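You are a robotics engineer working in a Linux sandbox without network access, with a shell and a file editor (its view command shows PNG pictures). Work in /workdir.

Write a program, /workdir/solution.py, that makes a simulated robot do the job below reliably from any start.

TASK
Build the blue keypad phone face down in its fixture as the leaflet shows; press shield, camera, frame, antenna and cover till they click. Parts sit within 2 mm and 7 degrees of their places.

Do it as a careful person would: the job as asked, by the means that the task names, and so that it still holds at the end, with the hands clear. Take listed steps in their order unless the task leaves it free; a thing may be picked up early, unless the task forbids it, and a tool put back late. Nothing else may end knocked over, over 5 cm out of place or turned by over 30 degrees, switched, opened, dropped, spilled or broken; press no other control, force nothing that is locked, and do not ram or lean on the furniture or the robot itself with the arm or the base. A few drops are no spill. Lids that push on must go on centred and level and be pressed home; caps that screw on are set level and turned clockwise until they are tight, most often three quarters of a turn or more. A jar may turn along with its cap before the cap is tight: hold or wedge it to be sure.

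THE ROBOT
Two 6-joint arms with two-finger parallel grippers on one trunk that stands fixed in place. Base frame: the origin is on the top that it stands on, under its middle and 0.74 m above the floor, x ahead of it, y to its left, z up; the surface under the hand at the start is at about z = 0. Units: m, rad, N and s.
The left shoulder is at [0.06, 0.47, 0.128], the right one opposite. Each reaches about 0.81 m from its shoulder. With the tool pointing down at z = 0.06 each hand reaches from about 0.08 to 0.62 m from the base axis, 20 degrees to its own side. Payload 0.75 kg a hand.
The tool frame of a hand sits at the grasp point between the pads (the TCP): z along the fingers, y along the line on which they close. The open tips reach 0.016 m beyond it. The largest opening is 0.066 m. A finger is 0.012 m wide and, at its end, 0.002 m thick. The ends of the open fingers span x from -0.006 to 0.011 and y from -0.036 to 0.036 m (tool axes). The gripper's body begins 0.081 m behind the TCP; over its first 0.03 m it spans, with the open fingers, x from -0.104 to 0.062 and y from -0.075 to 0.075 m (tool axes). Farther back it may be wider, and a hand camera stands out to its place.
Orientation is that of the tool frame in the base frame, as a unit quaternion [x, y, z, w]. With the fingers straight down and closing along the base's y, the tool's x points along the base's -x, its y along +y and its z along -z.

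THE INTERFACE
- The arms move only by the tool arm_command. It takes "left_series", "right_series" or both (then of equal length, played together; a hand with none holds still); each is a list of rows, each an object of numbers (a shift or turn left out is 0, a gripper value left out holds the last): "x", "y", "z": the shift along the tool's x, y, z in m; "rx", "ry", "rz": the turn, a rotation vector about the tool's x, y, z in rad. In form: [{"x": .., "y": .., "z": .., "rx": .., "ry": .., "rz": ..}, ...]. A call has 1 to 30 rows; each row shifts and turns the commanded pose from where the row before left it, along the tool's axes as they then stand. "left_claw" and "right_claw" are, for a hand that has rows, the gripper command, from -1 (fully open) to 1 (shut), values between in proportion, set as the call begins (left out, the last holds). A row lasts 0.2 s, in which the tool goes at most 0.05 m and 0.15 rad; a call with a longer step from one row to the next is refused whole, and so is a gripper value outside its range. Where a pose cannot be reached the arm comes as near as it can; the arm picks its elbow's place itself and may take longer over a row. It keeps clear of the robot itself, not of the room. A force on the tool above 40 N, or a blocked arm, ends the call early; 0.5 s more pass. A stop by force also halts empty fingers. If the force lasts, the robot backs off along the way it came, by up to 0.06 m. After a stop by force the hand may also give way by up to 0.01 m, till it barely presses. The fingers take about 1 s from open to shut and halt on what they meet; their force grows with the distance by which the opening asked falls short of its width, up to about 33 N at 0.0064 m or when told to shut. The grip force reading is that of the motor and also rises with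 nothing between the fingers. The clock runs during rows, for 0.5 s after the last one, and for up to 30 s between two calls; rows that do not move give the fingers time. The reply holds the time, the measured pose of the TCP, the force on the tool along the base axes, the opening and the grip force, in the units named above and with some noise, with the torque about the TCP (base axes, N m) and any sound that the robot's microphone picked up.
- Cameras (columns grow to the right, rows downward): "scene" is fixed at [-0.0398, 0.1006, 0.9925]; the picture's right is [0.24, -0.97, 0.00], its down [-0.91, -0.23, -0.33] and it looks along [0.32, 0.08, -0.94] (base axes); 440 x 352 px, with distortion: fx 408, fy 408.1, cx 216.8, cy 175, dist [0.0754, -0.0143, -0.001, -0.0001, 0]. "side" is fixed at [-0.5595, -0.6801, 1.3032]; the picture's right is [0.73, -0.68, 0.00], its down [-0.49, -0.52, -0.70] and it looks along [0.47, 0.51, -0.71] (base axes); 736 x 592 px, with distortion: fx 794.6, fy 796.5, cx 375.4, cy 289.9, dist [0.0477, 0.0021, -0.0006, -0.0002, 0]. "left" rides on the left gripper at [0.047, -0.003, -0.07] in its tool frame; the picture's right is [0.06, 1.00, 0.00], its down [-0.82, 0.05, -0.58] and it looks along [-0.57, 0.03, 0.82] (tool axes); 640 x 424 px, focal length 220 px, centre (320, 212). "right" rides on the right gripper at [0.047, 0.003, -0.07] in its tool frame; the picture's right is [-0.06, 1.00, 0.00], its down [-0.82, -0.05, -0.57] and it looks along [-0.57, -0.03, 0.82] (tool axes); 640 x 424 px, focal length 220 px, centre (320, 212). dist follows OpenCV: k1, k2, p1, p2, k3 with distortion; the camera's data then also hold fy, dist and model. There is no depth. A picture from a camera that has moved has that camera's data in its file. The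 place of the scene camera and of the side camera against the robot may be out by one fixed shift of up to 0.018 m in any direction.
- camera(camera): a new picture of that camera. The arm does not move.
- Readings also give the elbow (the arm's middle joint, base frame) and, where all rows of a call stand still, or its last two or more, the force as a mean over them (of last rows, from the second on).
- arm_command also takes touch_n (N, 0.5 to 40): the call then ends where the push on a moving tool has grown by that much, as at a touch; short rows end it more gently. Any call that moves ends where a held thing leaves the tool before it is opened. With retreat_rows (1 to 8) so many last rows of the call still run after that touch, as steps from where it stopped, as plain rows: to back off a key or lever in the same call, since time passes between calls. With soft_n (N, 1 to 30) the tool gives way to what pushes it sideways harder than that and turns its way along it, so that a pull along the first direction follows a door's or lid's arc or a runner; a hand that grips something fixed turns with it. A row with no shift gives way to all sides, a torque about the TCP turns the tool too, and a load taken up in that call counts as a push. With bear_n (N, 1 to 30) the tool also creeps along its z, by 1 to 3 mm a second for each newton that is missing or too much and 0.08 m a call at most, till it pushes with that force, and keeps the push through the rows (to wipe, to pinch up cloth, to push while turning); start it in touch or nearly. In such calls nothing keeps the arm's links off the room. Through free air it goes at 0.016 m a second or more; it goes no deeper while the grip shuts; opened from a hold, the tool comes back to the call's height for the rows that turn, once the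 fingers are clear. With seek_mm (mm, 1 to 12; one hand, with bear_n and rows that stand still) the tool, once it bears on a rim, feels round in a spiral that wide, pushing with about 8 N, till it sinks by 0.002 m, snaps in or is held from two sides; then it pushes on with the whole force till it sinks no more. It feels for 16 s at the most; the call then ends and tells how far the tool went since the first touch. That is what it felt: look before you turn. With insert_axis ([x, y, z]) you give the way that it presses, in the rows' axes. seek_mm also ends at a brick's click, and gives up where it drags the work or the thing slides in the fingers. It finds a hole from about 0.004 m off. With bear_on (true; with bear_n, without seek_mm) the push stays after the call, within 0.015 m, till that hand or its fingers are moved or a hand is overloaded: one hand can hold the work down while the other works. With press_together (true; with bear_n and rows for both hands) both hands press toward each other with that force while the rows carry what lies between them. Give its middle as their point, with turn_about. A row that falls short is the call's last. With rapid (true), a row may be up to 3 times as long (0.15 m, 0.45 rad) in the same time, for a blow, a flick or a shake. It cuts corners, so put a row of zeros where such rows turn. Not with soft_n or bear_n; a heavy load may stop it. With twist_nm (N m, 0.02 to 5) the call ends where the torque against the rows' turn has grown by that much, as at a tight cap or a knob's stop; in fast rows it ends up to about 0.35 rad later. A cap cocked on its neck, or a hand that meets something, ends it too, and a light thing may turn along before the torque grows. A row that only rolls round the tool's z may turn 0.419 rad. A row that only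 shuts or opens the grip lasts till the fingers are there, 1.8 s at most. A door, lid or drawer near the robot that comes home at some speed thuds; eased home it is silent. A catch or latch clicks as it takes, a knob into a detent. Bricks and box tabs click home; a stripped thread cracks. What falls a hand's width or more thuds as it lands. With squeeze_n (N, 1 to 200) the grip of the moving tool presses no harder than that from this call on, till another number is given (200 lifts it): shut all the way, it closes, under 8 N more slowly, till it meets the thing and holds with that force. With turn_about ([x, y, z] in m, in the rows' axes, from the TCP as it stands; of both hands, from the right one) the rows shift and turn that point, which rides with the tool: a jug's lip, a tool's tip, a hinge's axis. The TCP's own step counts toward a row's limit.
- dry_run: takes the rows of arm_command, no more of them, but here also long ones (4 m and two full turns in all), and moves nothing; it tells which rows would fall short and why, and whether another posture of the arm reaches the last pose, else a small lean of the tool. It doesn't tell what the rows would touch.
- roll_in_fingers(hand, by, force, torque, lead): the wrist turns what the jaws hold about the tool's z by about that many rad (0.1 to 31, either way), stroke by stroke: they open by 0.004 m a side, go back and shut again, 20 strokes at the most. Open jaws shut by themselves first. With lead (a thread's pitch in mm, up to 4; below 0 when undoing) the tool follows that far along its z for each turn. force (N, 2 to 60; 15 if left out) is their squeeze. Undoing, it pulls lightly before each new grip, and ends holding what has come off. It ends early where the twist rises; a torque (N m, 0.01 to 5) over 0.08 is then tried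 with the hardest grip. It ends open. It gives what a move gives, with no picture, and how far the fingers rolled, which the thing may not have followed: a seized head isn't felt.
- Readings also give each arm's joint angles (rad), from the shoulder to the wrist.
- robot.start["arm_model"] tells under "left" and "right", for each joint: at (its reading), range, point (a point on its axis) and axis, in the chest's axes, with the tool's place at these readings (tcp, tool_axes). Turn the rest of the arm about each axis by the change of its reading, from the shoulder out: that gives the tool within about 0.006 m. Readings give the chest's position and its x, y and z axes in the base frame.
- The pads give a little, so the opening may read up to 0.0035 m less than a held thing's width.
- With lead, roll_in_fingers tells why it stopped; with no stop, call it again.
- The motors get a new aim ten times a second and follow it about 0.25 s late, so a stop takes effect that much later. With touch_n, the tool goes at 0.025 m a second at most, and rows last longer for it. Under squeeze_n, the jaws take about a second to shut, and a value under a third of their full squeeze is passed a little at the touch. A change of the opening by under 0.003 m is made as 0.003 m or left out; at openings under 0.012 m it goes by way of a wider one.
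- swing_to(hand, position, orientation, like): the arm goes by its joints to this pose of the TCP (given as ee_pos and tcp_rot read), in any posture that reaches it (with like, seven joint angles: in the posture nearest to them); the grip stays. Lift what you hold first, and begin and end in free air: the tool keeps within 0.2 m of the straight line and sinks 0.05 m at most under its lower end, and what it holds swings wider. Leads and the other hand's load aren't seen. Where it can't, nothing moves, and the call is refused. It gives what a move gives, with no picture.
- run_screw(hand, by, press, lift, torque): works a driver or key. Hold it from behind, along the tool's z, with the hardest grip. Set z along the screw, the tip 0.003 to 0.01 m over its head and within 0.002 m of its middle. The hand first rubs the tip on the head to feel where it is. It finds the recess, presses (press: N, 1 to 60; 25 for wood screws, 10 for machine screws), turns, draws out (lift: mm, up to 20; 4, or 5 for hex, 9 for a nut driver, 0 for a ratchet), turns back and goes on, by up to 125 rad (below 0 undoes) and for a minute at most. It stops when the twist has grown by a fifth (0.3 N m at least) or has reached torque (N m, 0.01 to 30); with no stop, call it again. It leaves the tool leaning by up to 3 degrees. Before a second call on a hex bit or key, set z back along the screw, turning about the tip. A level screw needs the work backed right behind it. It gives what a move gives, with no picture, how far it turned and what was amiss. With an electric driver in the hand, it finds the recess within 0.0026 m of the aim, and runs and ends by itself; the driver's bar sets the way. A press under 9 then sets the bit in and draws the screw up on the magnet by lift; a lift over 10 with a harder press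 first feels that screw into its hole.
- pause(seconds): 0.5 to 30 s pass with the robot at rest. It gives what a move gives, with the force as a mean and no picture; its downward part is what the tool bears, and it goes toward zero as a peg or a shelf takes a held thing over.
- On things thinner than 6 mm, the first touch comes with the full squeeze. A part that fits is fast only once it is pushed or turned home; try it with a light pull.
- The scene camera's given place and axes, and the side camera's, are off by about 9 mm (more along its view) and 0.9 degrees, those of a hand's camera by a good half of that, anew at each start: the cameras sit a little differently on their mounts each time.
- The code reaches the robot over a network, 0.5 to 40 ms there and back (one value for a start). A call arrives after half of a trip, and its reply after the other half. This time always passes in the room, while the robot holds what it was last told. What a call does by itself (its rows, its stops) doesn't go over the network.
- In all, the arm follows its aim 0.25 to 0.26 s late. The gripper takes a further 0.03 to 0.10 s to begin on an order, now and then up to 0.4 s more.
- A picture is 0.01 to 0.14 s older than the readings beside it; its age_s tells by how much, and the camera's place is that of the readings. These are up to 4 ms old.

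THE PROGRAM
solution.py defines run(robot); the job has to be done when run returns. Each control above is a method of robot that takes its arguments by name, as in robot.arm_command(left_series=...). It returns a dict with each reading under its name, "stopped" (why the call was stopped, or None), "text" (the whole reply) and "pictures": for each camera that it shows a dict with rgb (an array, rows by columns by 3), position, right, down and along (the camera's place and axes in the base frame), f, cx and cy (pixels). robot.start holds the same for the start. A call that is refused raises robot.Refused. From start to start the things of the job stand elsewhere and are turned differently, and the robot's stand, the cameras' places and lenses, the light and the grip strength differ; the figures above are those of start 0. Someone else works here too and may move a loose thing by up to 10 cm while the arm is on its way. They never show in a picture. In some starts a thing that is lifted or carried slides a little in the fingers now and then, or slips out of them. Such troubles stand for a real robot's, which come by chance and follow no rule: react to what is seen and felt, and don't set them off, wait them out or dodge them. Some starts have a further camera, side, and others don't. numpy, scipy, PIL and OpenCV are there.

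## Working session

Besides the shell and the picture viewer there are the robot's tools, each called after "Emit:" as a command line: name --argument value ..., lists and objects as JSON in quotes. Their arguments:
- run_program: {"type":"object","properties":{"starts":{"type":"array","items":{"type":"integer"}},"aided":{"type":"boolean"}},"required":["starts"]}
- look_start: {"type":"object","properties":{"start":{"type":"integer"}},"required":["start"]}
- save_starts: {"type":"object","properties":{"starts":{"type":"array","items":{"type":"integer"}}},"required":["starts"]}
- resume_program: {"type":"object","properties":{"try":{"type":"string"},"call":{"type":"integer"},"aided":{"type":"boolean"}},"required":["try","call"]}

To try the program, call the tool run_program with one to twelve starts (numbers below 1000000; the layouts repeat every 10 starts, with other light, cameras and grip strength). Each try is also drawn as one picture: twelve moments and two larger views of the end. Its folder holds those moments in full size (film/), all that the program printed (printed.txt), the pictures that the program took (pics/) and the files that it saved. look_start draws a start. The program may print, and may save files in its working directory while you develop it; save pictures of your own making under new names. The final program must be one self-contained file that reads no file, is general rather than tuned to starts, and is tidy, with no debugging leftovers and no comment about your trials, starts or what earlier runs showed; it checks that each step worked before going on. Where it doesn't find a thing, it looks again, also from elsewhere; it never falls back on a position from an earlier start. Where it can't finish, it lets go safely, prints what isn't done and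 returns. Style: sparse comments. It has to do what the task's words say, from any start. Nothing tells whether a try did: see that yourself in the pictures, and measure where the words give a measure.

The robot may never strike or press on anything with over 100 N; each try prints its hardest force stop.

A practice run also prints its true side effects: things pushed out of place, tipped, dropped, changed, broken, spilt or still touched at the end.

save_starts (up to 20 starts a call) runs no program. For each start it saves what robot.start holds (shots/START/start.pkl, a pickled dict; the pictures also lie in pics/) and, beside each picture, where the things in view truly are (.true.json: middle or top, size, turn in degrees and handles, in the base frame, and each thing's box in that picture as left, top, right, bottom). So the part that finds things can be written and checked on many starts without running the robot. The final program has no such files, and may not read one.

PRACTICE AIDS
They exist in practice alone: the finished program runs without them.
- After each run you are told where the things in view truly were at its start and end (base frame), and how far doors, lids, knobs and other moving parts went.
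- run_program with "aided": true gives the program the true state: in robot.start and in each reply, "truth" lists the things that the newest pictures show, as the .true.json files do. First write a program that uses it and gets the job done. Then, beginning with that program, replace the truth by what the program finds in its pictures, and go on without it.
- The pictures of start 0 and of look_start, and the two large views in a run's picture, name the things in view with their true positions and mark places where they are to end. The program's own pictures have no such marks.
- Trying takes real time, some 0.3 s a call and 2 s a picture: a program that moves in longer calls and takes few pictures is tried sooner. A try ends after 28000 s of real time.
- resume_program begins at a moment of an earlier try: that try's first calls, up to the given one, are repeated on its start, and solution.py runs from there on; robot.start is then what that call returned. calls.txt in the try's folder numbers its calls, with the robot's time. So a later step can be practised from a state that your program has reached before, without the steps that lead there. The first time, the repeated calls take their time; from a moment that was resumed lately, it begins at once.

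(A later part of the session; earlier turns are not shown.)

```bash
cd /workdir && ls && wc -l src/* && cat mk.sh && cat ed.py
```

```text
M.pkl
PS.pkl
V.pkl
bundle.py
crop.py
dev.py
ds.py
e1.py
e2.py
e3.py
e4.py
e5.py
e6.py
e7.py
ed.py
fin.py
geo.py
h0.pkl
h1.pkl
ident.pkl
ident0.pkl
ident1.pkl
j_026_start10.pkl
j_026_start13.pkl
j_026_start14.pkl
kin.py
lab.py
lg.sh
m0.py
m1.py
mk.sh
mont.py
mount0.pkl
ovs.py
pics
plot.py
rp.py
runs
shots
sm.py
small.py
solution.py
src
start0
t1.py
t10.py
t11.py
t12.py
t13.py
t14.py
t15.py
t16.py
t17.py
t18.py
t19.py
t2.py
t20.py
t21.py
t22.py
t23.py
t24.py
t25.py
t26.py
t27.py
t28.py
t29.py
t3.py
t30.py
t31.py
t32.py
t33.py
t34.py
t35.py
t36.py
t37.py
t38.py
t39.py
t4.py
t40.py
t41.py
t42.py
t43.py
t44.py
t45.py
t46.py
t47.py
t48.py
t49.py
t5.py
t50.py
t51.py
t52.py
t53.py
t54.py
t55.py
t56.py
t57.py
t58.py
t59.py
t6.py
t60.py
t7.py
t8.py
t9.py
tl.py
tools.py
v
vis.py
w1.pkl
w2.pkl
w3.pkl
wd.py
x1.py
x2.py
x3.py
x4.py
z_dev.py
   88 src/a_geometry.py
  114 src/b_world.py
   73 src/c_shapes.py
  190 src/d_models.py
  289 src/e_vision.py
  174 src/f_arm.py
  537 src/g_task.py
 1465 total
#!/bin/sh
cd /workdir; if [ -n "$1" ]; then cat src/*.py z_dev.py $1 > solution.py; else cat src/*.py > solution.py; fi; python -c "import ast;ast.parse(open('solution.py').read())"; wc -l solution.py
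def sub(f,a,b,n=1):
    import glob
    p=glob.glob(f'/workdir/src/{f}*.py')[0] if len(f)==1 else '/workdir/'+f
    s=open(p).read();assert s.count(a)>=1,('missing',a[:60]);assert n==0 or s.count(a)==n,('count',s.count(a),a[:60]);open(p,'w').write(s.replace(a,b))
```

```bash
cd /workdir && cat src/g_task.py | sed -n 1,330p
```

```text
# ---------------------------------------------------------------- the job

PARK = {'left': frame(330, 340, 150, -45), 'right': frame(260, -390, 140, 60)}
GOOD = 0.42                                             # share of edges that match when a thing is there
NARROW, WIDE = (5, 3.5, 2.5), (12, 8, 5, 3.5, 2.5)      # how far edges are sought in each round of a fit, pixels
STAGE = frame(*KIT[1].stored)                           # the display's stand, where the right hand passes parts on
TUMBLES = [tilted(*angles) for angles in ((0, 0), (180, 0), (90, 0), (0, 90), (-90, 0), (0, -90))]
PROUD = 0.8                                             # how high a part stands before it has clicked
SEATED, CENTRED = 2.0, 0.7                              # how far a seated part's corners and centred point may seem off


def viewpoint(point, yaw, distance, pitch=0.0, roll=0.0):
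    """The fingertips' pose from which the hand camera has the point in plain view."""
    in_view = frame(47 - 0.2 * distance, 0, 0.98 * distance - 70)
    return frame(*point, yaw) @ tilted(pitch, roll) @ DOWN @ inv(in_view) @ TIP


def overlap(points, width, opening):
    """How deep fingers that close from the opening to the width reach into points given in the tips' frame."""
    x, y, z = points[np.abs(points[:, 1]) > width / 2 - 0.5].T
    return (z - np.maximum(np.maximum((np.abs(x) - 7) / 0.3, (np.abs(y) - opening / 2 - 2) / 0.42), 0)).max()


class Part(Body):
    def __init__(self, world, kind, board):
        super().__init__(world, board, frame(*kind.stored), (0.3, 0.3, 0.1, 0.1, 0.1, 0.5), Shape(kind.model))
        self.kind, self.width, self.placed = kind, 0.0, False
        self.half, self.middle = np.r_[self.shape.half, self.shape.top / 2], frame(z=self.shape.top / 2)
        self.rests = [frame(z=np.abs(turn[2, :3]) @ self.half) @ turn @ inv(self.middle) for turn in TUMBLES]
        self.chunky = self.half[2] > self.half[:2].min() / 4

    def loosen_by(self, *sigma, axes=np.eye(4)):
        self.loosen(sigma, np.diag([1, 1, 1, 1, 1, self.kind.turns > 0]) @ adjoint(axes))

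    def rest(self):
        """The part's pose over a point on the ground if it lay flat on the side that is now lowest."""
        return min(self.rests, key=lambda rest: lean(self.pose() @ inv(rest)))

    def upright(self):
        return self.rest() is self.rests[0]

    def lying(self):
        ground = self.pose() @ inv(self.rest())
        return self.pose() if lean(ground) > 4 else frame(*ground[:3, 3], heading(ground)) @ self.rest()

    def heights(self, pose):
        return moved(pose, self.shape.corners)[:, 2]

    def width_at(self, tips):
        x, y, z = moved(inv(tips), self.shape.surface if self.upright() else self.shape.corners).T
        return np.ptp(y[(np.abs(x) < 5) & (z > 0.5) if self.upright() else z > -1])

    def certainty(self, pictures):
        """How surely the pictures just fitted show the part; colours count for more where there are few edges."""
        edges, alike = self.seen / len(pictures), np.mean([likeness(picture, self) for picture in pictures])
        return self.match * edges / (edges + 6) * ((edges + 400 * alike) / (edges + 400)) ** 2

    def lies_at(self, pose):
        off, point = inv(pose) @ self.pose(), self.kind.centred
        corners = np.c_[rect(0, 0, *2 * self.shape.half), np.full(4, self.shape.top / 2)]
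        if point and np.abs(moved(off, point) - point)[:2].max() > CENTRED:
            return False
        return norm(moved(off, corners) - corners, axis=1).max() < SEATED


@dataclass
class Grasp:
    arm: Arm
    pose: np.ndarray    # of the fingertips on the part
    width: float
    opening: float
    holder: Body        # where the part can go in this grasp
    seat: np.ndarray
    floor: float        # the tips' lowest z in the holder


class Job:
    def __init__(self, robot):
        self.world = world = World()
        self.left, self.right = Arm(robot, world, 'left'), Arm(robot, world, 'right')
        lying = (50, 50, 1.5, 0.15, 0.15, 30)
        self.fixture = Body(world, None, frame(z=7.5), lying, Shape(fixture_model(), MAT))
        self.boards = {'large': Body(world, None, frame(z=6), lying),
                       'small': Body(world, None, frame(z=6), lying, Shape(stands_model('small')))}
        self.parts = {kind.name: Part(world, kind, self.boards[kind.board]) for kind in KIT}
        self.solids = [self.fixture, self.boards['small'], *self.parts.values()]
        self.found, self.covered = {self.left.tool, self.right.tool}, set()

    def seat_of(self, part):
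        """The holder, and the pose in it at which the part comes to rest when let go."""
        return self.parts.get(part.kind.holder, self.fixture), raised(frame(*part.kind.seat), PROUD * bool(part.kind.press))

    def home(self, part):
        holder, seat = self.seat_of(part)
        return holder.pose() @ seat

    def take_turn(self, arm):
        other = self.right if arm is self.left else self.left
        if norm(other.tips()[:2, 3] - PARK[other.name][:2, 3]) > 30:
            other.travel(PARK[other.name])

    # ------------------------------------------------------------ looking

    def located(self, body):
        return body in self.found or body.parent is not None and self.located(body.parent)

    def in_view(self, picture):
        return [body for body in self.solids if body not in self.covered and self.located(body)
                and picture.shows(body) and norm(picture.seen_pose(body)[:3, 3]) < 240 + 4 * body.shape.radius]

    def update(self, picture, reaches=NARROW):
        picture.arm.assume(picture.reading)
        bodies = self.in_view(picture)
        for part in self.parts.values():
            part.match, part.seen = 0.0, 0
        if bodies:
            fit(picture, bodies, reaches)

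    def agree(self, pictures, part, reaches=NARROW):
        """Fits the pictures; notes on the part how well it matches in all of them."""
        matched = seen = 0
        for picture in pictures:
            self.update(picture, reaches)
            matched, seen = matched + part.match * part.seen, seen + part.seen
        part.match, part.seen = matched / (seen + 2), seen
        return part.match

    def refit(self, pictures, part, slip):
        """Fits the pictures with the part free to have shifted by about slip."""
        part.loosen_by(*slip)
        self.agree(pictures, part, WIDE[:-1])
        return self.agree(pictures, part, WIDE[-1:])

    def views(self, point, distance, angles, turn=0):
        """Pictures of a point, one for each pitch and roll from which a hand can look at it."""
        point = np.array([np.clip(point[0], 150, 455), *point[1:]])
        arms, pictures = (self.left, self.right) if point[1] > -30 else (self.right, self.left), []
        for pitch, roll in angles:
            options = ((arm, viewpoint(point, turn - 70 * arm.side, distance, pitch + more, roll))
                       for more in (0, 18) for arm in arms)
            arm, pose = next((option for option in options if option[0].reaches(option[1])), (None, None))
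            if arm:
                self.take_turn(arm)
                arm.travel(pose)
                if arm.opening < 55:
                    arm.grip(66)
                pictures.append(arm.picture())
        return pictures

    def side_views(self, part, angles=((0, -18), (0, 18))):
        return self.views(moved(part.pose(), (0, 0, part.half[2])), 118 + 0.7 * part.shape.radius, angles)

    def discover(self, picture, body, middle):
        """Searches the table round a point for the fixture or a stocked board."""
        if body is self.fixture:
            shape, group = Shape(fixture_model(), PLATE), [body]
        else:
            name = next(name for name, board in self.boards.items() if board is body)
            shape = Shape(stocked_model(name))
            group = [part for part in self.parts.values() if part.parent is body] + [body] * bool(body.shape)
        level, arm = body.state[2, 3], picture.arm
        arm.assume(picture.reading)
        errors = (0,) if arm.camera.doubt(None)[2] < 4 else (-14, 0, 14)
        options = sorted((c for error in errors for c in candidates(picture, frame(*middle, level + error), shape, 190, 180, 2)),
                         key=lambda c: -c[0])

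        def trial(_, pose):
            body.put(None, raised(pose, level - pose[2, 3]), body.sigma)
            self.world.measure(body.against(arm.camera)[:3], (0, 0, pose[2, 3] - level), (2, 2, 7))
            self.world.measure(body.against(arm.camera)[5:], [0], [0.04])
            fit(picture, group, (10, 7, 5, 3.5, 2.5))
            return sum(member.match * member.seen for member in group) / (sum(member.seen for member in group) + 25)

        before = self.world.snapshot()
        if self.world.best(trial, options[:3]) > GOOD:
            self.found.add(body)
        else:
            self.world.restore(before)
        return body in self.found

    def survey(self, arm, body, spots, yaw):
        for spot in spots:
            arm.travel(viewpoint((*spot, 0), yaw, 290), 150)
            if self.discover(arm.picture(), body, spot):
                return
        raise Trouble('the fixture or a parts board was not found')

    def calibrate(self, arm, target, yaw):
        """Views from several sides tell the errors of the arm's readings and of its camera's place."""
        pictures, doubts = [], self.world.P.copy()
        views = [(0, 210, 0, 0, 66), (45, 170, 12, 0, 66), (25, 140, -20, 18, 45), (-45, 150, -15, -5, 25), (-25, 135, 18, -18, 66)]
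        for turn, distance, pitch, roll, opening in views:
            pose = viewpoint(target, yaw + turn, distance, pitch, roll)
            if arm.reaches(pose):
                arm.grip(opening)
                arm.travel(pose)
                picture = arm.picture()
                self.update(picture, (20, 13, 8, 5, 3.5, 2.5) if len(pictures) < 3 else (10, 7, 4, 2.5))
                pictures.append(picture)
        self.world.P = doubts
        for picture in pictures:
            self.update(picture)
        for picture in pictures:
            fit(picture, [arm.tool], (10, 6, 4, 2.5), finger_edges)
        return pictures

    def begin(self):
        left, right, fixture, small = self.left, self.right, self.fixture, self.boards['small']
        right.travel(PARK['right'], 200)
        self.survey(left, fixture, [(310, 170), (310, 60), (310, 290), (430, 170), (220, 170)], -90)
        pictures = self.calibrate(left, fixture.pose()[:3, 3], -90)
        if sum(picture.redness(fixture, (81, 0, 0)) - picture.redness(fixture, (-81, 0, 0)) for picture in pictures) < 0:
            fixture.turn(180)
        self.survey(left, self.boards['large'], [(350, 390), (350, 290), (350, 490)], -90)
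        self.take_turn(right)
        self.survey(right, small, [(280, -70), (280, -170), (200, 0), (380, -70)], 90)
        self.calibrate(right, small.pose()[:3, 3] - (20, 20, 0), 75)

    # ------------------------------------------------------------ finding a part that was moved or has fallen

    def suppose(self, part, pose, pictures, doubt=1.0):
        self.covered.discard(part)
        part.put(None, pose, np.zeros(6))
        part.loosen_by(*doubt * np.array([4, 4, 6, 6, 6, 7]), axes=inv(part.rest()))
        self.agree(pictures, part, (8, 5, 4, 2.5))
        return part.certainty(pictures)

    def sightings(self, part, picture, middle, last):
        """Poses in which the part may lie in the picture, each with its score."""
        self.update(picture)
        home, turns = self.home(part), part.kind.turns
        levels = [7] + [home[2, 3] + 3] * bool(norm(home[:2, 3] - middle) < 170 and home[2, 3] > 11)
        rests = [(part.rests[0], turns and 180 / turns, 8)]
        if part.chunky:
            rests += [(part.rests[1], turns and 180 / turns, 3), (part.rests[2], 90, 4)]
            rests += [(part.rests[3], 90, 3)] * bool(turns == 2 and part.half[2] > part.half[1] / 5)
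        poses = [pose for level, (rest, turn, count) in product(levels, rests)
                 for _, pose in candidates(picture, frame(*middle, level, heading(last)), part.shape, 140, turn, count, rest)]
        before, results = self.world.snapshot(), []
        for pose in poses + [last]:
            score = self.suppose(part, pose, [picture])
            results.append((score * (1 if part.upright() else 0.8), part.pose(), picture))
            self.world.restore(before)
            self.covered.add(part)
        return results

    def confirm(self, part, poses, picture, least):
        """Looks at a sighting from other sides, and finds which of the rival poses, or their flipped twins, it has."""
        self.suppose(part, poses[0], [picture])
        pictures = self.side_views(part, ((0, -30), (0, 30), (25, 0)))
        self.agree(pictures, part, WIDE)
        pictures.append(picture)
        self.agree(pictures, part)
        first = part.pose() @ part.middle

        def trial(pose, flip):
            pose = frame(*(first - pose @ part.middle)[:3, 3]) @ pose @ part.middle @ flip @ inv(part.middle)
            self.suppose(part, pose, pictures, 0.5)
            return (self.agree(pictures, part, NARROW[1:]) - 0.4) * part.seen

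        if part.chunky:
            self.world.best(trial, product([part.pose()] + poses[1:5], TUMBLES[:2]))
        if self.agree(pictures, part) < GOOD or part.certainty(pictures) < least:
            self.covered.add(part)
            return False
        up = part.rest()[2, :3]
        if lean(part.pose() @ inv(part.rest())) < 1 + 40 / part.shape.radius:
            self.world.measure(np.cross(np.eye(3), up) @ part.against(None)[3:],
                               np.cross(np.eye(3), up) @ np.cross(up, inv(part.pose())[:3, 2]), np.full(3, 0.003))
        return True

    def seek(self, part):
        """Looks round the part's last known place, then farther off and from other sides."""
        last, distance = part.pose(), 125 + 1.5 * part.shape.radius
        part.attach(None)
        self.found.add(part)
        self.covered.add(part)
        for turn, least in ((0, 0.32), (65, 0.26), (-50, 0.2)):
            ahead = frame(yaw=turn + (-70 if last[1, 3] > -30 else 70))[:2, 0]
            seen = []
            for step, pitch in ((0, 0), (-0.6, 0), (0.6, 22)):
                shift = step * distance * ahead
                for picture in self.views((*last[:2, 3] + shift, 7), distance, [(pitch, 0)], turn):
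                    seen += self.sightings(part, picture, last[:2, 3] + shift / 2, last)
                seen.sort(key=lambda sighting: -sighting[0])
                if seen and seen[0][0] > 0.42:
                    break
            for _ in range(3):
                if seen and seen[0][0] > least / 2:
                    near = [norm((pose - seen[0][1])[:2, 3]) < 4 + part.shape.top for _, pose, _ in seen]
                    if self.confirm(part, [sighting[1] for sighting in compress(seen, near)], seen[0][2], least):
                        return
                    seen = list(compress(seen, np.logical_not(near)))
        raise Trouble(f'the {part.kind.name} was not found lying right way up')

    # ------------------------------------------------------------ handling

    def surroundings(self, part):
        """Points on whatever lies round the part and under it."""
        ground = min(6, part.heights(part.pose()).min())
        points = [np.mgrid[-80:80:2, -80:80:2, :1].reshape(3, -1).T + (*part.pose()[:2, 3], ground)]
        points += [moved(body.pose(), body.shape.surface) for body in self.solids if body is not part]
        points = np.vstack(points)
        return points[norm(points - part.pose()[:3, 3], axis=1) < part.shape.half.min() + 50]

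    def grasps(self, part):
        """Ways to take the part to its seat, or to the stage to be taken anew, each with a cost."""
        kind, lying, stage = part.kind, part.lying(), self.boards['small']
        grips, arms = kind.grips, [self.left]
        if kind.board == 'small':
            grips = grips + [(0, grips[0][1], turn, None) for turn in ((90,) if kind.turns else (90, 45, -45))]
            arms += [self.right] * bool(norm((stage.pose() @ STAGE - lying)[:2, 3]) > 25)
        for (rank, pitch), arm, (x, height, yaw, floor) in product(enumerate((0, 7, -12, 14, -24, 21)), arms, grips):
            direct, rise = arm is self.left and floor is not None, 4 * abs(np.sin(np.radians(pitch)))
            holder, seat = self.seat_of(part) if direct else (stage, STAGE)
            pose = min((frame(x * direct, 0, height + rise, yaw + flip) @ tilted(pitch) for flip in (0, 180)),
                       key=lambda pose: max(abs(arm.joints_for(end @ pose)[5]) for end in (lying, holder.pose() @ seat)))
            cost = rank + 0.5 * (arm is self.right) + 3 * (floor is None) + abs(x - grips[0][0]) / 22
            yield cost, Grasp(arm, pose, part.width_at(frame(x * direct, 0, height, yaw)), 0, holder, seat, floor + rise if direct else 0)

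    def rightings(self, part):
        """Ways to take a part that has tumbled and to let it go over the stage, turned toward upright."""
        rest, stage = part.rest(), self.boards['small']
        height = max(np.abs(rest[2, :3]) @ part.half - 2.5, 1)
        for arm, yaw, x, pitch, bearing in product((self.left, self.right), (0, 90, 180, 270), (0, -4, 4), (-33, 35, -18, 18, 0), (0, 90, 180, 270)):
            level = inv(rest) @ frame(0, 0, height, yaw) @ frame(x)
            pose = level @ frame(z=4.5 * abs(np.sin(np.radians(pitch)))) @ tilted(pitch)
            end = max((0, 44, -36), key=lambda end: (tilted(end) @ inv(pose))[2, 2] - abs(end) / 1000)
            seat = frame(yaw=bearing) @ tilted(end) @ inv(pose)
```

```bash
cd /workdir && sed -n 330,540p src/g_task.py
```

```text
            seat = frame(yaw=bearing) @ tilted(end) @ inv(pose)
            seat = STAGE @ frame(*-(seat @ part.middle)[:2, 3], -part.heights(seat).min()) @ seat
            strain = sum(norm(arm.joints_for(place @ pose)[3:] - (0, 1.3, 0)) for place in (part.lying(), stage.pose() @ seat))
            cost = -6 * seat[2, 2] + (yaw % 180 > 0) + abs(x) / 4 + abs(pitch) / 50 + strain / 4
            yield cost, Grasp(arm, pose, part.width_at(level), 0, stage, seat, STAGE[2, 3] + 0.5 + abs(end) / 12)

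    def choose(self, part):
        """The cheapest grasp that an arm can reach with room for its fingers."""
        lying, around, options = part.lying(), self.surroundings(part), []
        for cost, grasp in self.grasps(part) if part.upright() else self.rightings(part):
            tips, up = lying @ grasp.pose, grasp.pose[:3, 2]
            for spare in (10, 5) if grasp.width < 61 else ():
                opening = min(grasp.width + spare, 66)
                depth = max(overlap(moved(inv(tips), around), grasp.width, opening), 0)
                lift = min(depth, 2, part.heights(inv(grasp.pose)).max() - 1.2)
                options.append((cost + 2 / spare + 4 * max(depth - 0.3, 0), replace(grasp, pose=frame(*lift * up) @ grasp.pose, opening=opening)))
        for _, grasp in sorted(options, key=lambda option: option[0]):
            if grasp.arm.reaches(lying @ grasp.pose) and (part.upright() or grasp.arm.reaches(grasp.holder.pose() @ grasp.seat @ grasp.pose)):
                return grasp
        raise Trouble(f'the {part.kind.name} is out of reach')

    def watch(self, arm):
        """Sees whether the held part has sunk or shifted between the pads; it has if that matches clearly better."""
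        part, pictures = arm.held, [arm.picture()]

        def trial(sunk, along, up, tilt, margin, reaches):
            part.state = inv(arm.tool.pose()) @ raised(part.pose(), -sunk)
            part.loosen_by(along, 0.05, up, 0.1, tilt, 0.1, axes=inv(part.state) @ TIP)
            return self.agree(pictures, part, reaches) - margin * (0.03 + 1 / np.sqrt(part.seen + 1))

        self.world.best(trial, [(0, 0.1, 0.1, 0.2, 0, NARROW), (2.8, 0.25, 1, 2, 0.25, NARROW), (0, 1.5, 1.5, 2.5, 1, WIDE)])

    def pick(self, part, grasp, least):
        arm = grasp.arm
        over = lambda height: raised(part.lying() @ grasp.pose, height)
        clear = part.heights(part.lying()).max() - over(0)[2, 3] + 3

        def look():
            if self.agree([arm.picture()], part) < 1.5 * least:
                raise Mishap(f'the {part.kind.name} is no longer under the fingers')

        self.take_turn(arm)
        arm.grip(grasp.opening)
        arm.travel(over(max(clear + 20, 42 - over(0)[2, 3])))
        part.loosen_by(0.7, 0.7, 0.05, 0.1, 0.1, 1, axes=inv(part.rest()))
        pictures = [arm.picture()]
        self.agree(pictures, part, WIDE)
        if part.certainty(pictures) < least:
            raise Mishap(f'the {part.kind.name} is not where it was')
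        if not arm.approach(lambda: over(0), clear + 2, look, (grasp.opening - grasp.width) / 10 + 0.4, 0.45):
            arm.go(raised(arm.tips(), -0.3))
        arm.grip(0)
        part.width = arm.opening + 0.7
        if abs(part.width - grasp.width) > 2:
            arm.grip(min(max(part.width, grasp.width) + 4, 66))
            raise Mishap(f'the fingers did not close on the {part.kind.name}')
        arm.assume(arm.reading)
        part.loosen_by(0.7, 2, 0.25, 0.7, 0.4, 5, axes=grasp.pose)
        part.attach(arm.tool)
        H = adjoint(inv(grasp.pose)) @ part.against(arm.tool)
        self.world.measure(H[[1, 5]], untwist(inv(grasp.pose) @ inv(part.state) @ TIP)[[1, 5]], [0.25, 0.01])
        arm.held = part
        self.agree([arm.picture()], part)
        arm.go(raised(arm.tips(), 20), step=8)

    def place(self, grasp):
        """Lowers the held part onto its seat, or till the tips are at their floor, and lets it go."""
        arm, part, holder, seat = grasp.arm, grasp.arm.held, grasp.holder, grasp.seat
        tolerance = 1.5 if holder is self.boards['small'] else 0.75
        over = lambda height: raised(holder.pose() @ seat, height) @ inv(part.state) @ TIP
        goal = lambda: over(max(grasp.floor - (seat @ inv(part.state) @ TIP)[2, 3], 0))
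        arm.travel(over(20), 42)
        self.watch(arm)
        arm.approach(goal, 5, lambda: self.watch(arm), tolerance, 0.3 + tolerance)
        arm.held = None
        arm.grip(part.width + 2.6)
        part.put(holder, seat, np.zeros(6))
        part.loosen_by(*(tolerance * np.array([0.5, 0.5, 0.2, 0.3, 0.3, 1.5])))
        arm.go(raised(arm.tips(), 22), step=6)

    def seated(self, part, margin):
        """Looks from two sides; the part sits in its seat unless a pose well off it matches better by the margin."""
        pictures = self.side_views(part)
        part.put(*self.seat_of(part), np.zeros(6))
        before = self.world.snapshot()
        loose = self.refit(pictures, part, (2, 2, 1.5, *np.full(3, 1 + 60 / part.shape.radius)))
        astray, shifted = not part.lies_at(self.home(part)), self.world.snapshot()
        self.world.restore(before)
        part.loosen_by(0.3, 0.3, 0.2, 0.3, 0.3, 1)
        if loose > self.agree(pictures, part) + margin and astray:
            self.world.restore(shifted)
            self.agree(pictures, part, WIDE[-1:])
        if part.match < GOOD or part.certainty(pictures) < 0.12:
            raise Mishap(f'the {part.kind.name} is not in its seat')
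        return part.lies_at(self.home(part))

    def touch(self, part, x, y):
        """Sets the shut fingertips down on the part; gives their pose on it."""
        arm, points = self.left, part.shape.surface
        spot = frame(x, y, points[(np.abs(points[:, :2] - (x, y)) < (5, 2)).all(1), 2].max())
        over = lambda height: frame(*(part.pose() @ spot)[:3, 3] + (0, 0, height), heading(part.pose()))
        self.take_turn(arm)
        arm.grip(0)
        arm.travel(over(16))
        arm.approach(lambda: over(0), 5, lambda: self.update(arm.picture()), 1.2, 2)
        return over(0)

    def nudge(self, part):
        """Drags a part that rides on its guides to its seat, aiming beyond it as the soft arm stays behind."""
        arm, home = self.left, self.home(part)
        tips = self.touch(part, 0, 0)
        way = (home - part.pose())[:2, 3]
        goal = frame(*tips[:2, 3] + way * (1 + 3 / max(norm(way), 0.6)), tips[2, 3] - 1, heading(home))
        arm.push(6)
        arm.go(goal, step=1, force=6)
        arm.go(raised(goal, 4), raised(goal, 22), step=8)
        part.put(*self.seat_of(part), np.zeros(6))
        part.loosen_by(1, 1, 0.5, 1, 1, 2)

    def press(self, part):
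        """Presses ever harder with the shut fingers till the part clicks."""
        arm = self.left
        for point in (part.kind.press * 2)[:3]:
            tips = self.touch(part, *point)
            for force in (8, 14, 20, 26, 32):
                if self.clicked() or not arm.push(force) or arm.tips()[2, 3] < tips[2, 3] - 4:
                    break
            arm.go(tips, raised(tips, 22), step=8)
            if self.clicked():
                return True
        return False

    def clicked(self):
        return self.left.clicks > 0

    def carry(self, part, least):
        grasp, tumbled = self.choose(part), not part.upright()
        self.pick(part, grasp, least)
        self.left.clicks = 0
        self.place(grasp)
        if tumbled:
            self.seek(part)

    def install(self, part):
        part.placed, self.left.clicks, nudges, least = False, 0, 0, 0.2
        for _ in range(14):
            off = six(inv(self.home(part)) @ part.pose())
            if part.kind.holder in self.parts:
                holder = self.parts[part.kind.holder]
                holder.loosen_by(*holder.kind.play * np.array([1, 1, 0, 0, 0, 0.7]))
            try:
                if part.kind.press and self.clicked():
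                    part.put(self.seat_of(part)[0], frame(*part.kind.seat), np.zeros(6))
                    part.loosen_by(0.3, 0.3, 0.3, 0.2, 0.2, 0.3)
                    part.placed = True
                elif part.lies_at(self.home(part)):
                    if self.seated(part, -0.05 if nudges < 2 else 0.06):
                        part.placed = not part.kind.press
                        if part.kind.press and not self.press(part):
                            self.carry(part, least)
                elif norm(off[:2]) < 5 and norm(off[3:]) < 35 and nudges < 3 and not part.kind.centred:
                    nudges += 1
                    self.nudge(part)
                else:
                    nudges = 0
                    self.carry(part, least)
            except Mishap as mishap:
                print(f'{mishap}: looking for it')
                self.left.held = self.right.held = None
                self.seek(part)
                least = 0.1
            if part.placed:
                return
        raise Trouble(f'the {part.kind.name} could not be seated')

    def build(self):
        for part in self.parts.values():
            under = [self.parts[name] for name in part.kind.hides]
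            for other in under:
                if not other.kind.press:
                    self.install(other)
            self.install(part)
            self.covered.update(under)

    def withdraw(self):
        """Sets down what a hand still holds, and takes both hands clear."""
        for arm in (self.left, self.right):
            if arm.held:
                height, arm.held = arm.held.pose()[2, 3], None
                arm.send([dict(z=0.002)] * max(int(height / 2), 1), touch_n=6)
                arm.grip(66)
            arm.travel(PARK[arm.name])
            arm.grip(66)


def run(robot):
    job = Job(robot)
    try:
        job.begin()
        job.build()
    except Exception as trouble:
        print(f'Stopped: {trouble}.')
    try:
        job.withdraw()
    except (Trouble, robot.Refused) as trouble:
        print(f'The hands could not be taken clear: {trouble}.')
    missing = [name for name, part in job.parts.items() if not part.placed]
    print('Not fitted: ' + ', '.join(missing) + '.' if missing else 'The phone is built.')
```

```bash
cd /workdir && cat src/a_geometry.py src/b_world.py src/c_shapes.py
```

```text
"""Builds the keypad phone in its fixture. Lengths are in mm; a part's x axis points to the phone's top."""
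from dataclasses import dataclass, replace
from functools import cached_property
from itertools import compress, product

import cv2
import numpy as np
from numpy.linalg import inv, norm
from scipy.linalg import block_diag
from scipy.spatial.transform import Rotation


# ---------------------------------------------------------------- geometry

def twist(v):
    T = np.eye(4)
    T[:3, :3] = cv2.Rodrigues(np.array(v[3:], float))[0]
    T[:3, 3] = v[:3]
    return T


def untwist(T):
    return np.r_[T[:3, 3], Rotation.from_matrix(T[:3, :3]).as_rotvec()]


def frame(x=0.0, y=0.0, z=0.0, yaw=0.0):
    return twist((x, y, z, 0, 0, np.radians(yaw)))


def tilted(pitch, roll=0.0):
    return twist((0, 0, 0, 0, -np.radians(pitch), 0)) @ twist((0, 0, 0, np.radians(roll), 0, 0))


DOWN = np.diag([-1.0, 1, -1, 1])
DEGREES = np.r_[1, 1, 1, [np.pi / 180] * 3]


def six(T):
    return untwist(T) / DEGREES


def moved(T, points):
    return np.asarray(points, float) @ T[:3, :3].T + T[:3, 3]


def heading(T):
    return np.degrees(np.arctan2(T[1, 0], T[0, 0]))


def wrapped(angle, period=360):
    return (angle + period / 2) % period - period / 2


def lean(T):
    return np.degrees(np.arccos(np.clip(T[2, 2], -1, 1)))


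def adjoint(T):
    A = np.zeros((6, 6))
    A[:3, :3] = A[3:, 3:] = T[:3, :3]
    A[:3, 3:] = np.cross(T[:3, 3], T[:3, :3].T).T
    return A


def forward(side, q):
    """The tool's pose and the joints' screws; side is 1 for the left arm and -1 for the right."""
    roll, bend = np.array([0.0, 0, -side]), np.array([0.0, 1, 0])
    links = [(0, 0, roll), (0, 0, bend), (60, 300, bend), (0, 300, roll), (0, 0, bend), (0, 0, roll)]
    T, screws = frame(60, 470 * side, 128.2), []
    for (x, z, axis), angle in zip(links, q):
        T = T @ twist((x, 0, z, *(axis * angle)))
        axis = T[:3, :3] @ axis
        screws.append(np.r_[np.cross(T[:3, 3], axis), axis])
    return T @ frame(z=199.7), np.array(screws).T


def inverse(side, T):
    """Joint angles for a tool pose, or for the nearest one where it lies out of reach."""
    x, y, z = T[:3, 3] - 199.7 * T[:3, 2] - (60, 470 * side, 128.2)
    upper, kink = np.hypot(300, 60), np.arctan2(60, 300)
    elbow = np.arccos(np.clip((x * x + y * y + z * z - upper ** 2 - 300 ** 2) / (600 * upper), -1, 1))
    shoulder = np.arctan2(np.hypot(x, y), z) - np.arctan2(300 * np.sin(elbow), upper + 300 * np.cos(elbow))
    waist = np.arctan2(y, x)
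    M = (frame(yaw=np.degrees(waist)) @ twist((0, 0, 0, 0, shoulder + elbow, 0)))[:3, :3].T @ T[:3, :3]
    return np.array([-side * waist, shoulder - kink, elbow + kink, -side * np.arctan2(M[1, 2], M[0, 2]),
                     np.arccos(min(M[2, 2], 1)), -side * np.arctan2(M[2, 1], -M[2, 0])])


# ---------------------------------------------------------------- what is known, as one Kalman filter

class World:
    def __init__(self):
        self.bodies, self.P = [], np.zeros((0, 0))

    def shift(self, step):
        for body in self.bodies:
            body.shift(step[body.slot])

    def snapshot(self):
        return [(body.parent, body.state.copy()) for body in self.bodies], self.P.copy()

    def restore(self, snapshot):
        for body, (parent, state) in zip(self.bodies, snapshot[0]):
            body.parent, body.state = parent, state.copy()
        self.P = snapshot[1].copy()

    def best(self, trial, options):
        """Runs the trial on each option from the same knowledge, keeps the outcome that scores best and gives its score."""
        before, results = self.snapshot(), []
        for option in options:
            self.restore(before)
            results.append((trial(*option), self.snapshot()))
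        score, outcome = max(results, key=lambda result: result[0], default=(0, before))
        self.restore(outcome)
        return score

    def measure(self, H, surprise, sigma):
        gain = self.P @ H.T @ inv(H @ self.P @ H.T + np.diag(np.square(sigma)))
        self.P = self.P - gain @ H @ self.P
        self.shift(gain @ surprise)


class Body:
    """A pose in its parent's frame, uncertain by sigma (mm and degrees along its own axes)."""

    def __init__(self, world, parent, state, sigma, shape=None):
        self.world, self.parent, self.state, self.shape, self.sigma = world, parent, state, shape, sigma
        self.slot = slice(len(world.P), len(world.P) + 6)
        self.match, self.seen = 0.0, 0
        world.bodies.append(self)
        world.P = block_diag(world.P, np.zeros((6, 6)))
        self.loosen(sigma)

    def local(self):
        return self.state, adjoint(self.state)

    def shift(self, step):
        self.state = self.state @ twist(step)

    def pose(self):
        return self.parent.pose() @ self.local()[0] if self.parent else self.local()[0]

    def screws(self):
        if self.parent:
            J, above = self.parent.screws(), adjoint(self.parent.pose())
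        else:
            J, above = np.zeros((6, len(self.world.P))), np.eye(6)
        J[:, self.slot] = above @ self.local()[1]
        return J

    def against(self, other):
        """How the filter's state moves this body against another, along its own axes."""
        return adjoint(inv(self.pose())) @ (self.screws() - (other.screws() if other else 0))

    def doubt(self, other):
        G = self.against(other)
        return np.sqrt(np.maximum(np.diag(G @ self.world.P @ G.T), 0)) / DEGREES

    def loosen(self, sigma, axes=np.eye(6)):
        spread = axes * DEGREES * sigma
        self.world.P[self.slot, self.slot] += spread @ spread.T

    def put(self, parent, state, sigma):
        self.parent, self.state = parent, state
        self.world.P[self.slot] = self.world.P[:, self.slot] = 0
        self.loosen(sigma)

    def attach(self, parent):
        F = np.eye(len(self.world.P))
        F[self.slot] = self.against(parent)
        self.world.P = F @ self.world.P @ F.T
        self.parent, self.state = parent, inv(parent.pose()) @ self.pose() if parent else self.pose()

    def turn(self, yaw):
        F = np.eye(len(self.world.P))
        F[self.slot, self.slot] = adjoint(frame(yaw=-yaw))
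        self.state, self.world.P = self.state @ frame(yaw=yaw), F @ self.world.P @ F.T

    def fade(self, keep):
        self.state = twist(keep * untwist(self.state))
        self.world.P[self.slot] *= keep
        self.world.P[:, self.slot] *= keep
        self.loosen(np.sqrt(1 - keep ** 2) * np.array(self.sigma))


class Linkage(Body):
    """An arm at its joint readings; its state is the errors of those readings."""

    def __init__(self, world, base, side):
        super().__init__(world, base, np.zeros(6), (0.005, 0.015, 0.015, 1.5, 2.5, 4))
        self.side, self.readings, self.cached = side, np.zeros(6), (None, None)

    def local(self):
        q = self.readings + self.state
        if not np.array_equal(q, self.cached[0]):
            self.cached = q, forward(self.side, q)
        return self.cached[1]

    def shift(self, step):
        self.state = self.state + step


# ---------------------------------------------------------------- shapes

def rect(x, y, w, h, r=0.0):
    n = 1 if r == 0 else 3 if r < 1.6 else 7
    points = []
    for k, (sx, sy) in enumerate([(1, 1), (-1, 1), (-1, -1), (1, -1)]):
        for a in np.linspace(k * np.pi / 2, (k + 1) * np.pi / 2, n):
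            points.append((x + sx * (w / 2 - r) + r * np.cos(a), y + sy * (h / 2 - r) + r * np.sin(a)))
    return np.array(points)


def disc(x, y, d):
    a = np.linspace(0, 2 * np.pi, 24 if d > 5 else 12, endpoint=False)
    return np.c_[x + d / 2 * np.cos(a), y + d / 2 * np.sin(a)]


def prism(outline, z0, z1, colour, holes=(), side=0.5, shiny=False):
    side = np.multiply(colour, side) if np.isscalar(side) else side
    return [([np.asarray(outline, float)] + [h[::-1] for h in holes], z0, z1, tuple(map(float, colour)),
             tuple(map(float, side)), shiny)]


def paint(outline, z, colour, shiny=False):
    return prism(outline, z + 0.01, z + 0.01, colour, shiny=shiny)


class Shape:
    """Upright prisms, cut into layers that are painted from the lowest up."""

    def __init__(self, prisms, ground=None):
        self.ground, self.layers, corners, following, n = ground, [], [], [], 0
        for loops, z0, z1, top, side, shiny in prisms:
            ends = np.cumsum([0] + [len(l) for l in loops])
            xy = np.vstack(loops)
            step = np.concatenate([np.roll(np.arange(a, b), -1) for a, b in zip(ends, ends[1:])])
            cuts = np.linspace(z0, z1, 1 + max(1, int(np.ceil((z1 - z0) / 2.6))))
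            for lo, hi in zip(cuts, cuts[1:]):
                corners.append(np.c_[xy, np.full(len(xy), lo), np.full(len(xy), hi)])
                following.append(step + n)
                self.layers.append((hi, n + ends, hi == z1 and top, z0 == lo < hi and top, hi > lo and side, shiny))
                n += len(xy)
        corners = np.vstack(corners)
        self.low, self.high, self.next = corners[:, :3], corners[:, [0, 1, 3]], np.concatenate(following)
        edge = self.low[self.next] - self.low
        self.outward = np.c_[edge[:, 1], -edge[:, 0], np.zeros(n)]
        self.half, self.top = np.abs(self.low[:, :2]).max(0), self.high[:, 2].max()
        self.radius, self.corners = norm(self.low[:, :2], axis=1).max(), np.vstack([self.low, self.high])

    def faces(self, eye, low, high):
        """For each layer its nearness to the eye, height, gloss and visible polygons, from the projected corners."""
        quads = np.stack([low, low[self.next], high[self.next], high], 1)
        facing = ((eye - self.low) * self.outward).sum(1) > 0
        for z, ends, top, bottom, side, shiny in self.layers:
            mine, shown = quads[ends[0]:ends[-1]], facing[ends[0]:ends[-1]]
            polygons = [(mine[shown], side)] if side and shown.any() else []
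            corner, colour = (3, top) if eye[2] > z else (0, bottom)
            if colour:
                polygons.append((np.split(mine[:, corner], ends[1:-1] - ends[0]), colour))
            yield abs(eye[2]) - abs(eye[2] - z), z, shiny, polygons

    @cached_property
    def surface(self):
        """Points on the upper faces, half a millimetre apart."""
        half = int(2 * self.radius) + 2
        heights = np.full((2 * half + 1,) * 2, -np.inf, np.float32)
        for z, ends, top, *_ in sorted(self.layers, key=lambda layer: layer[0]):
            if top:
                corners = np.int32((2 * self.high[ends[0]:ends[-1], :2] + half) * 16)
                cv2.fillPoly(heights, np.split(corners, ends[1:-1] - ends[0]), float(z), shift=4)
        v, u = np.nonzero(np.isfinite(heights))
        return np.c_[(u - half) / 2, (v - half) / 2, heights[v, u]]
```

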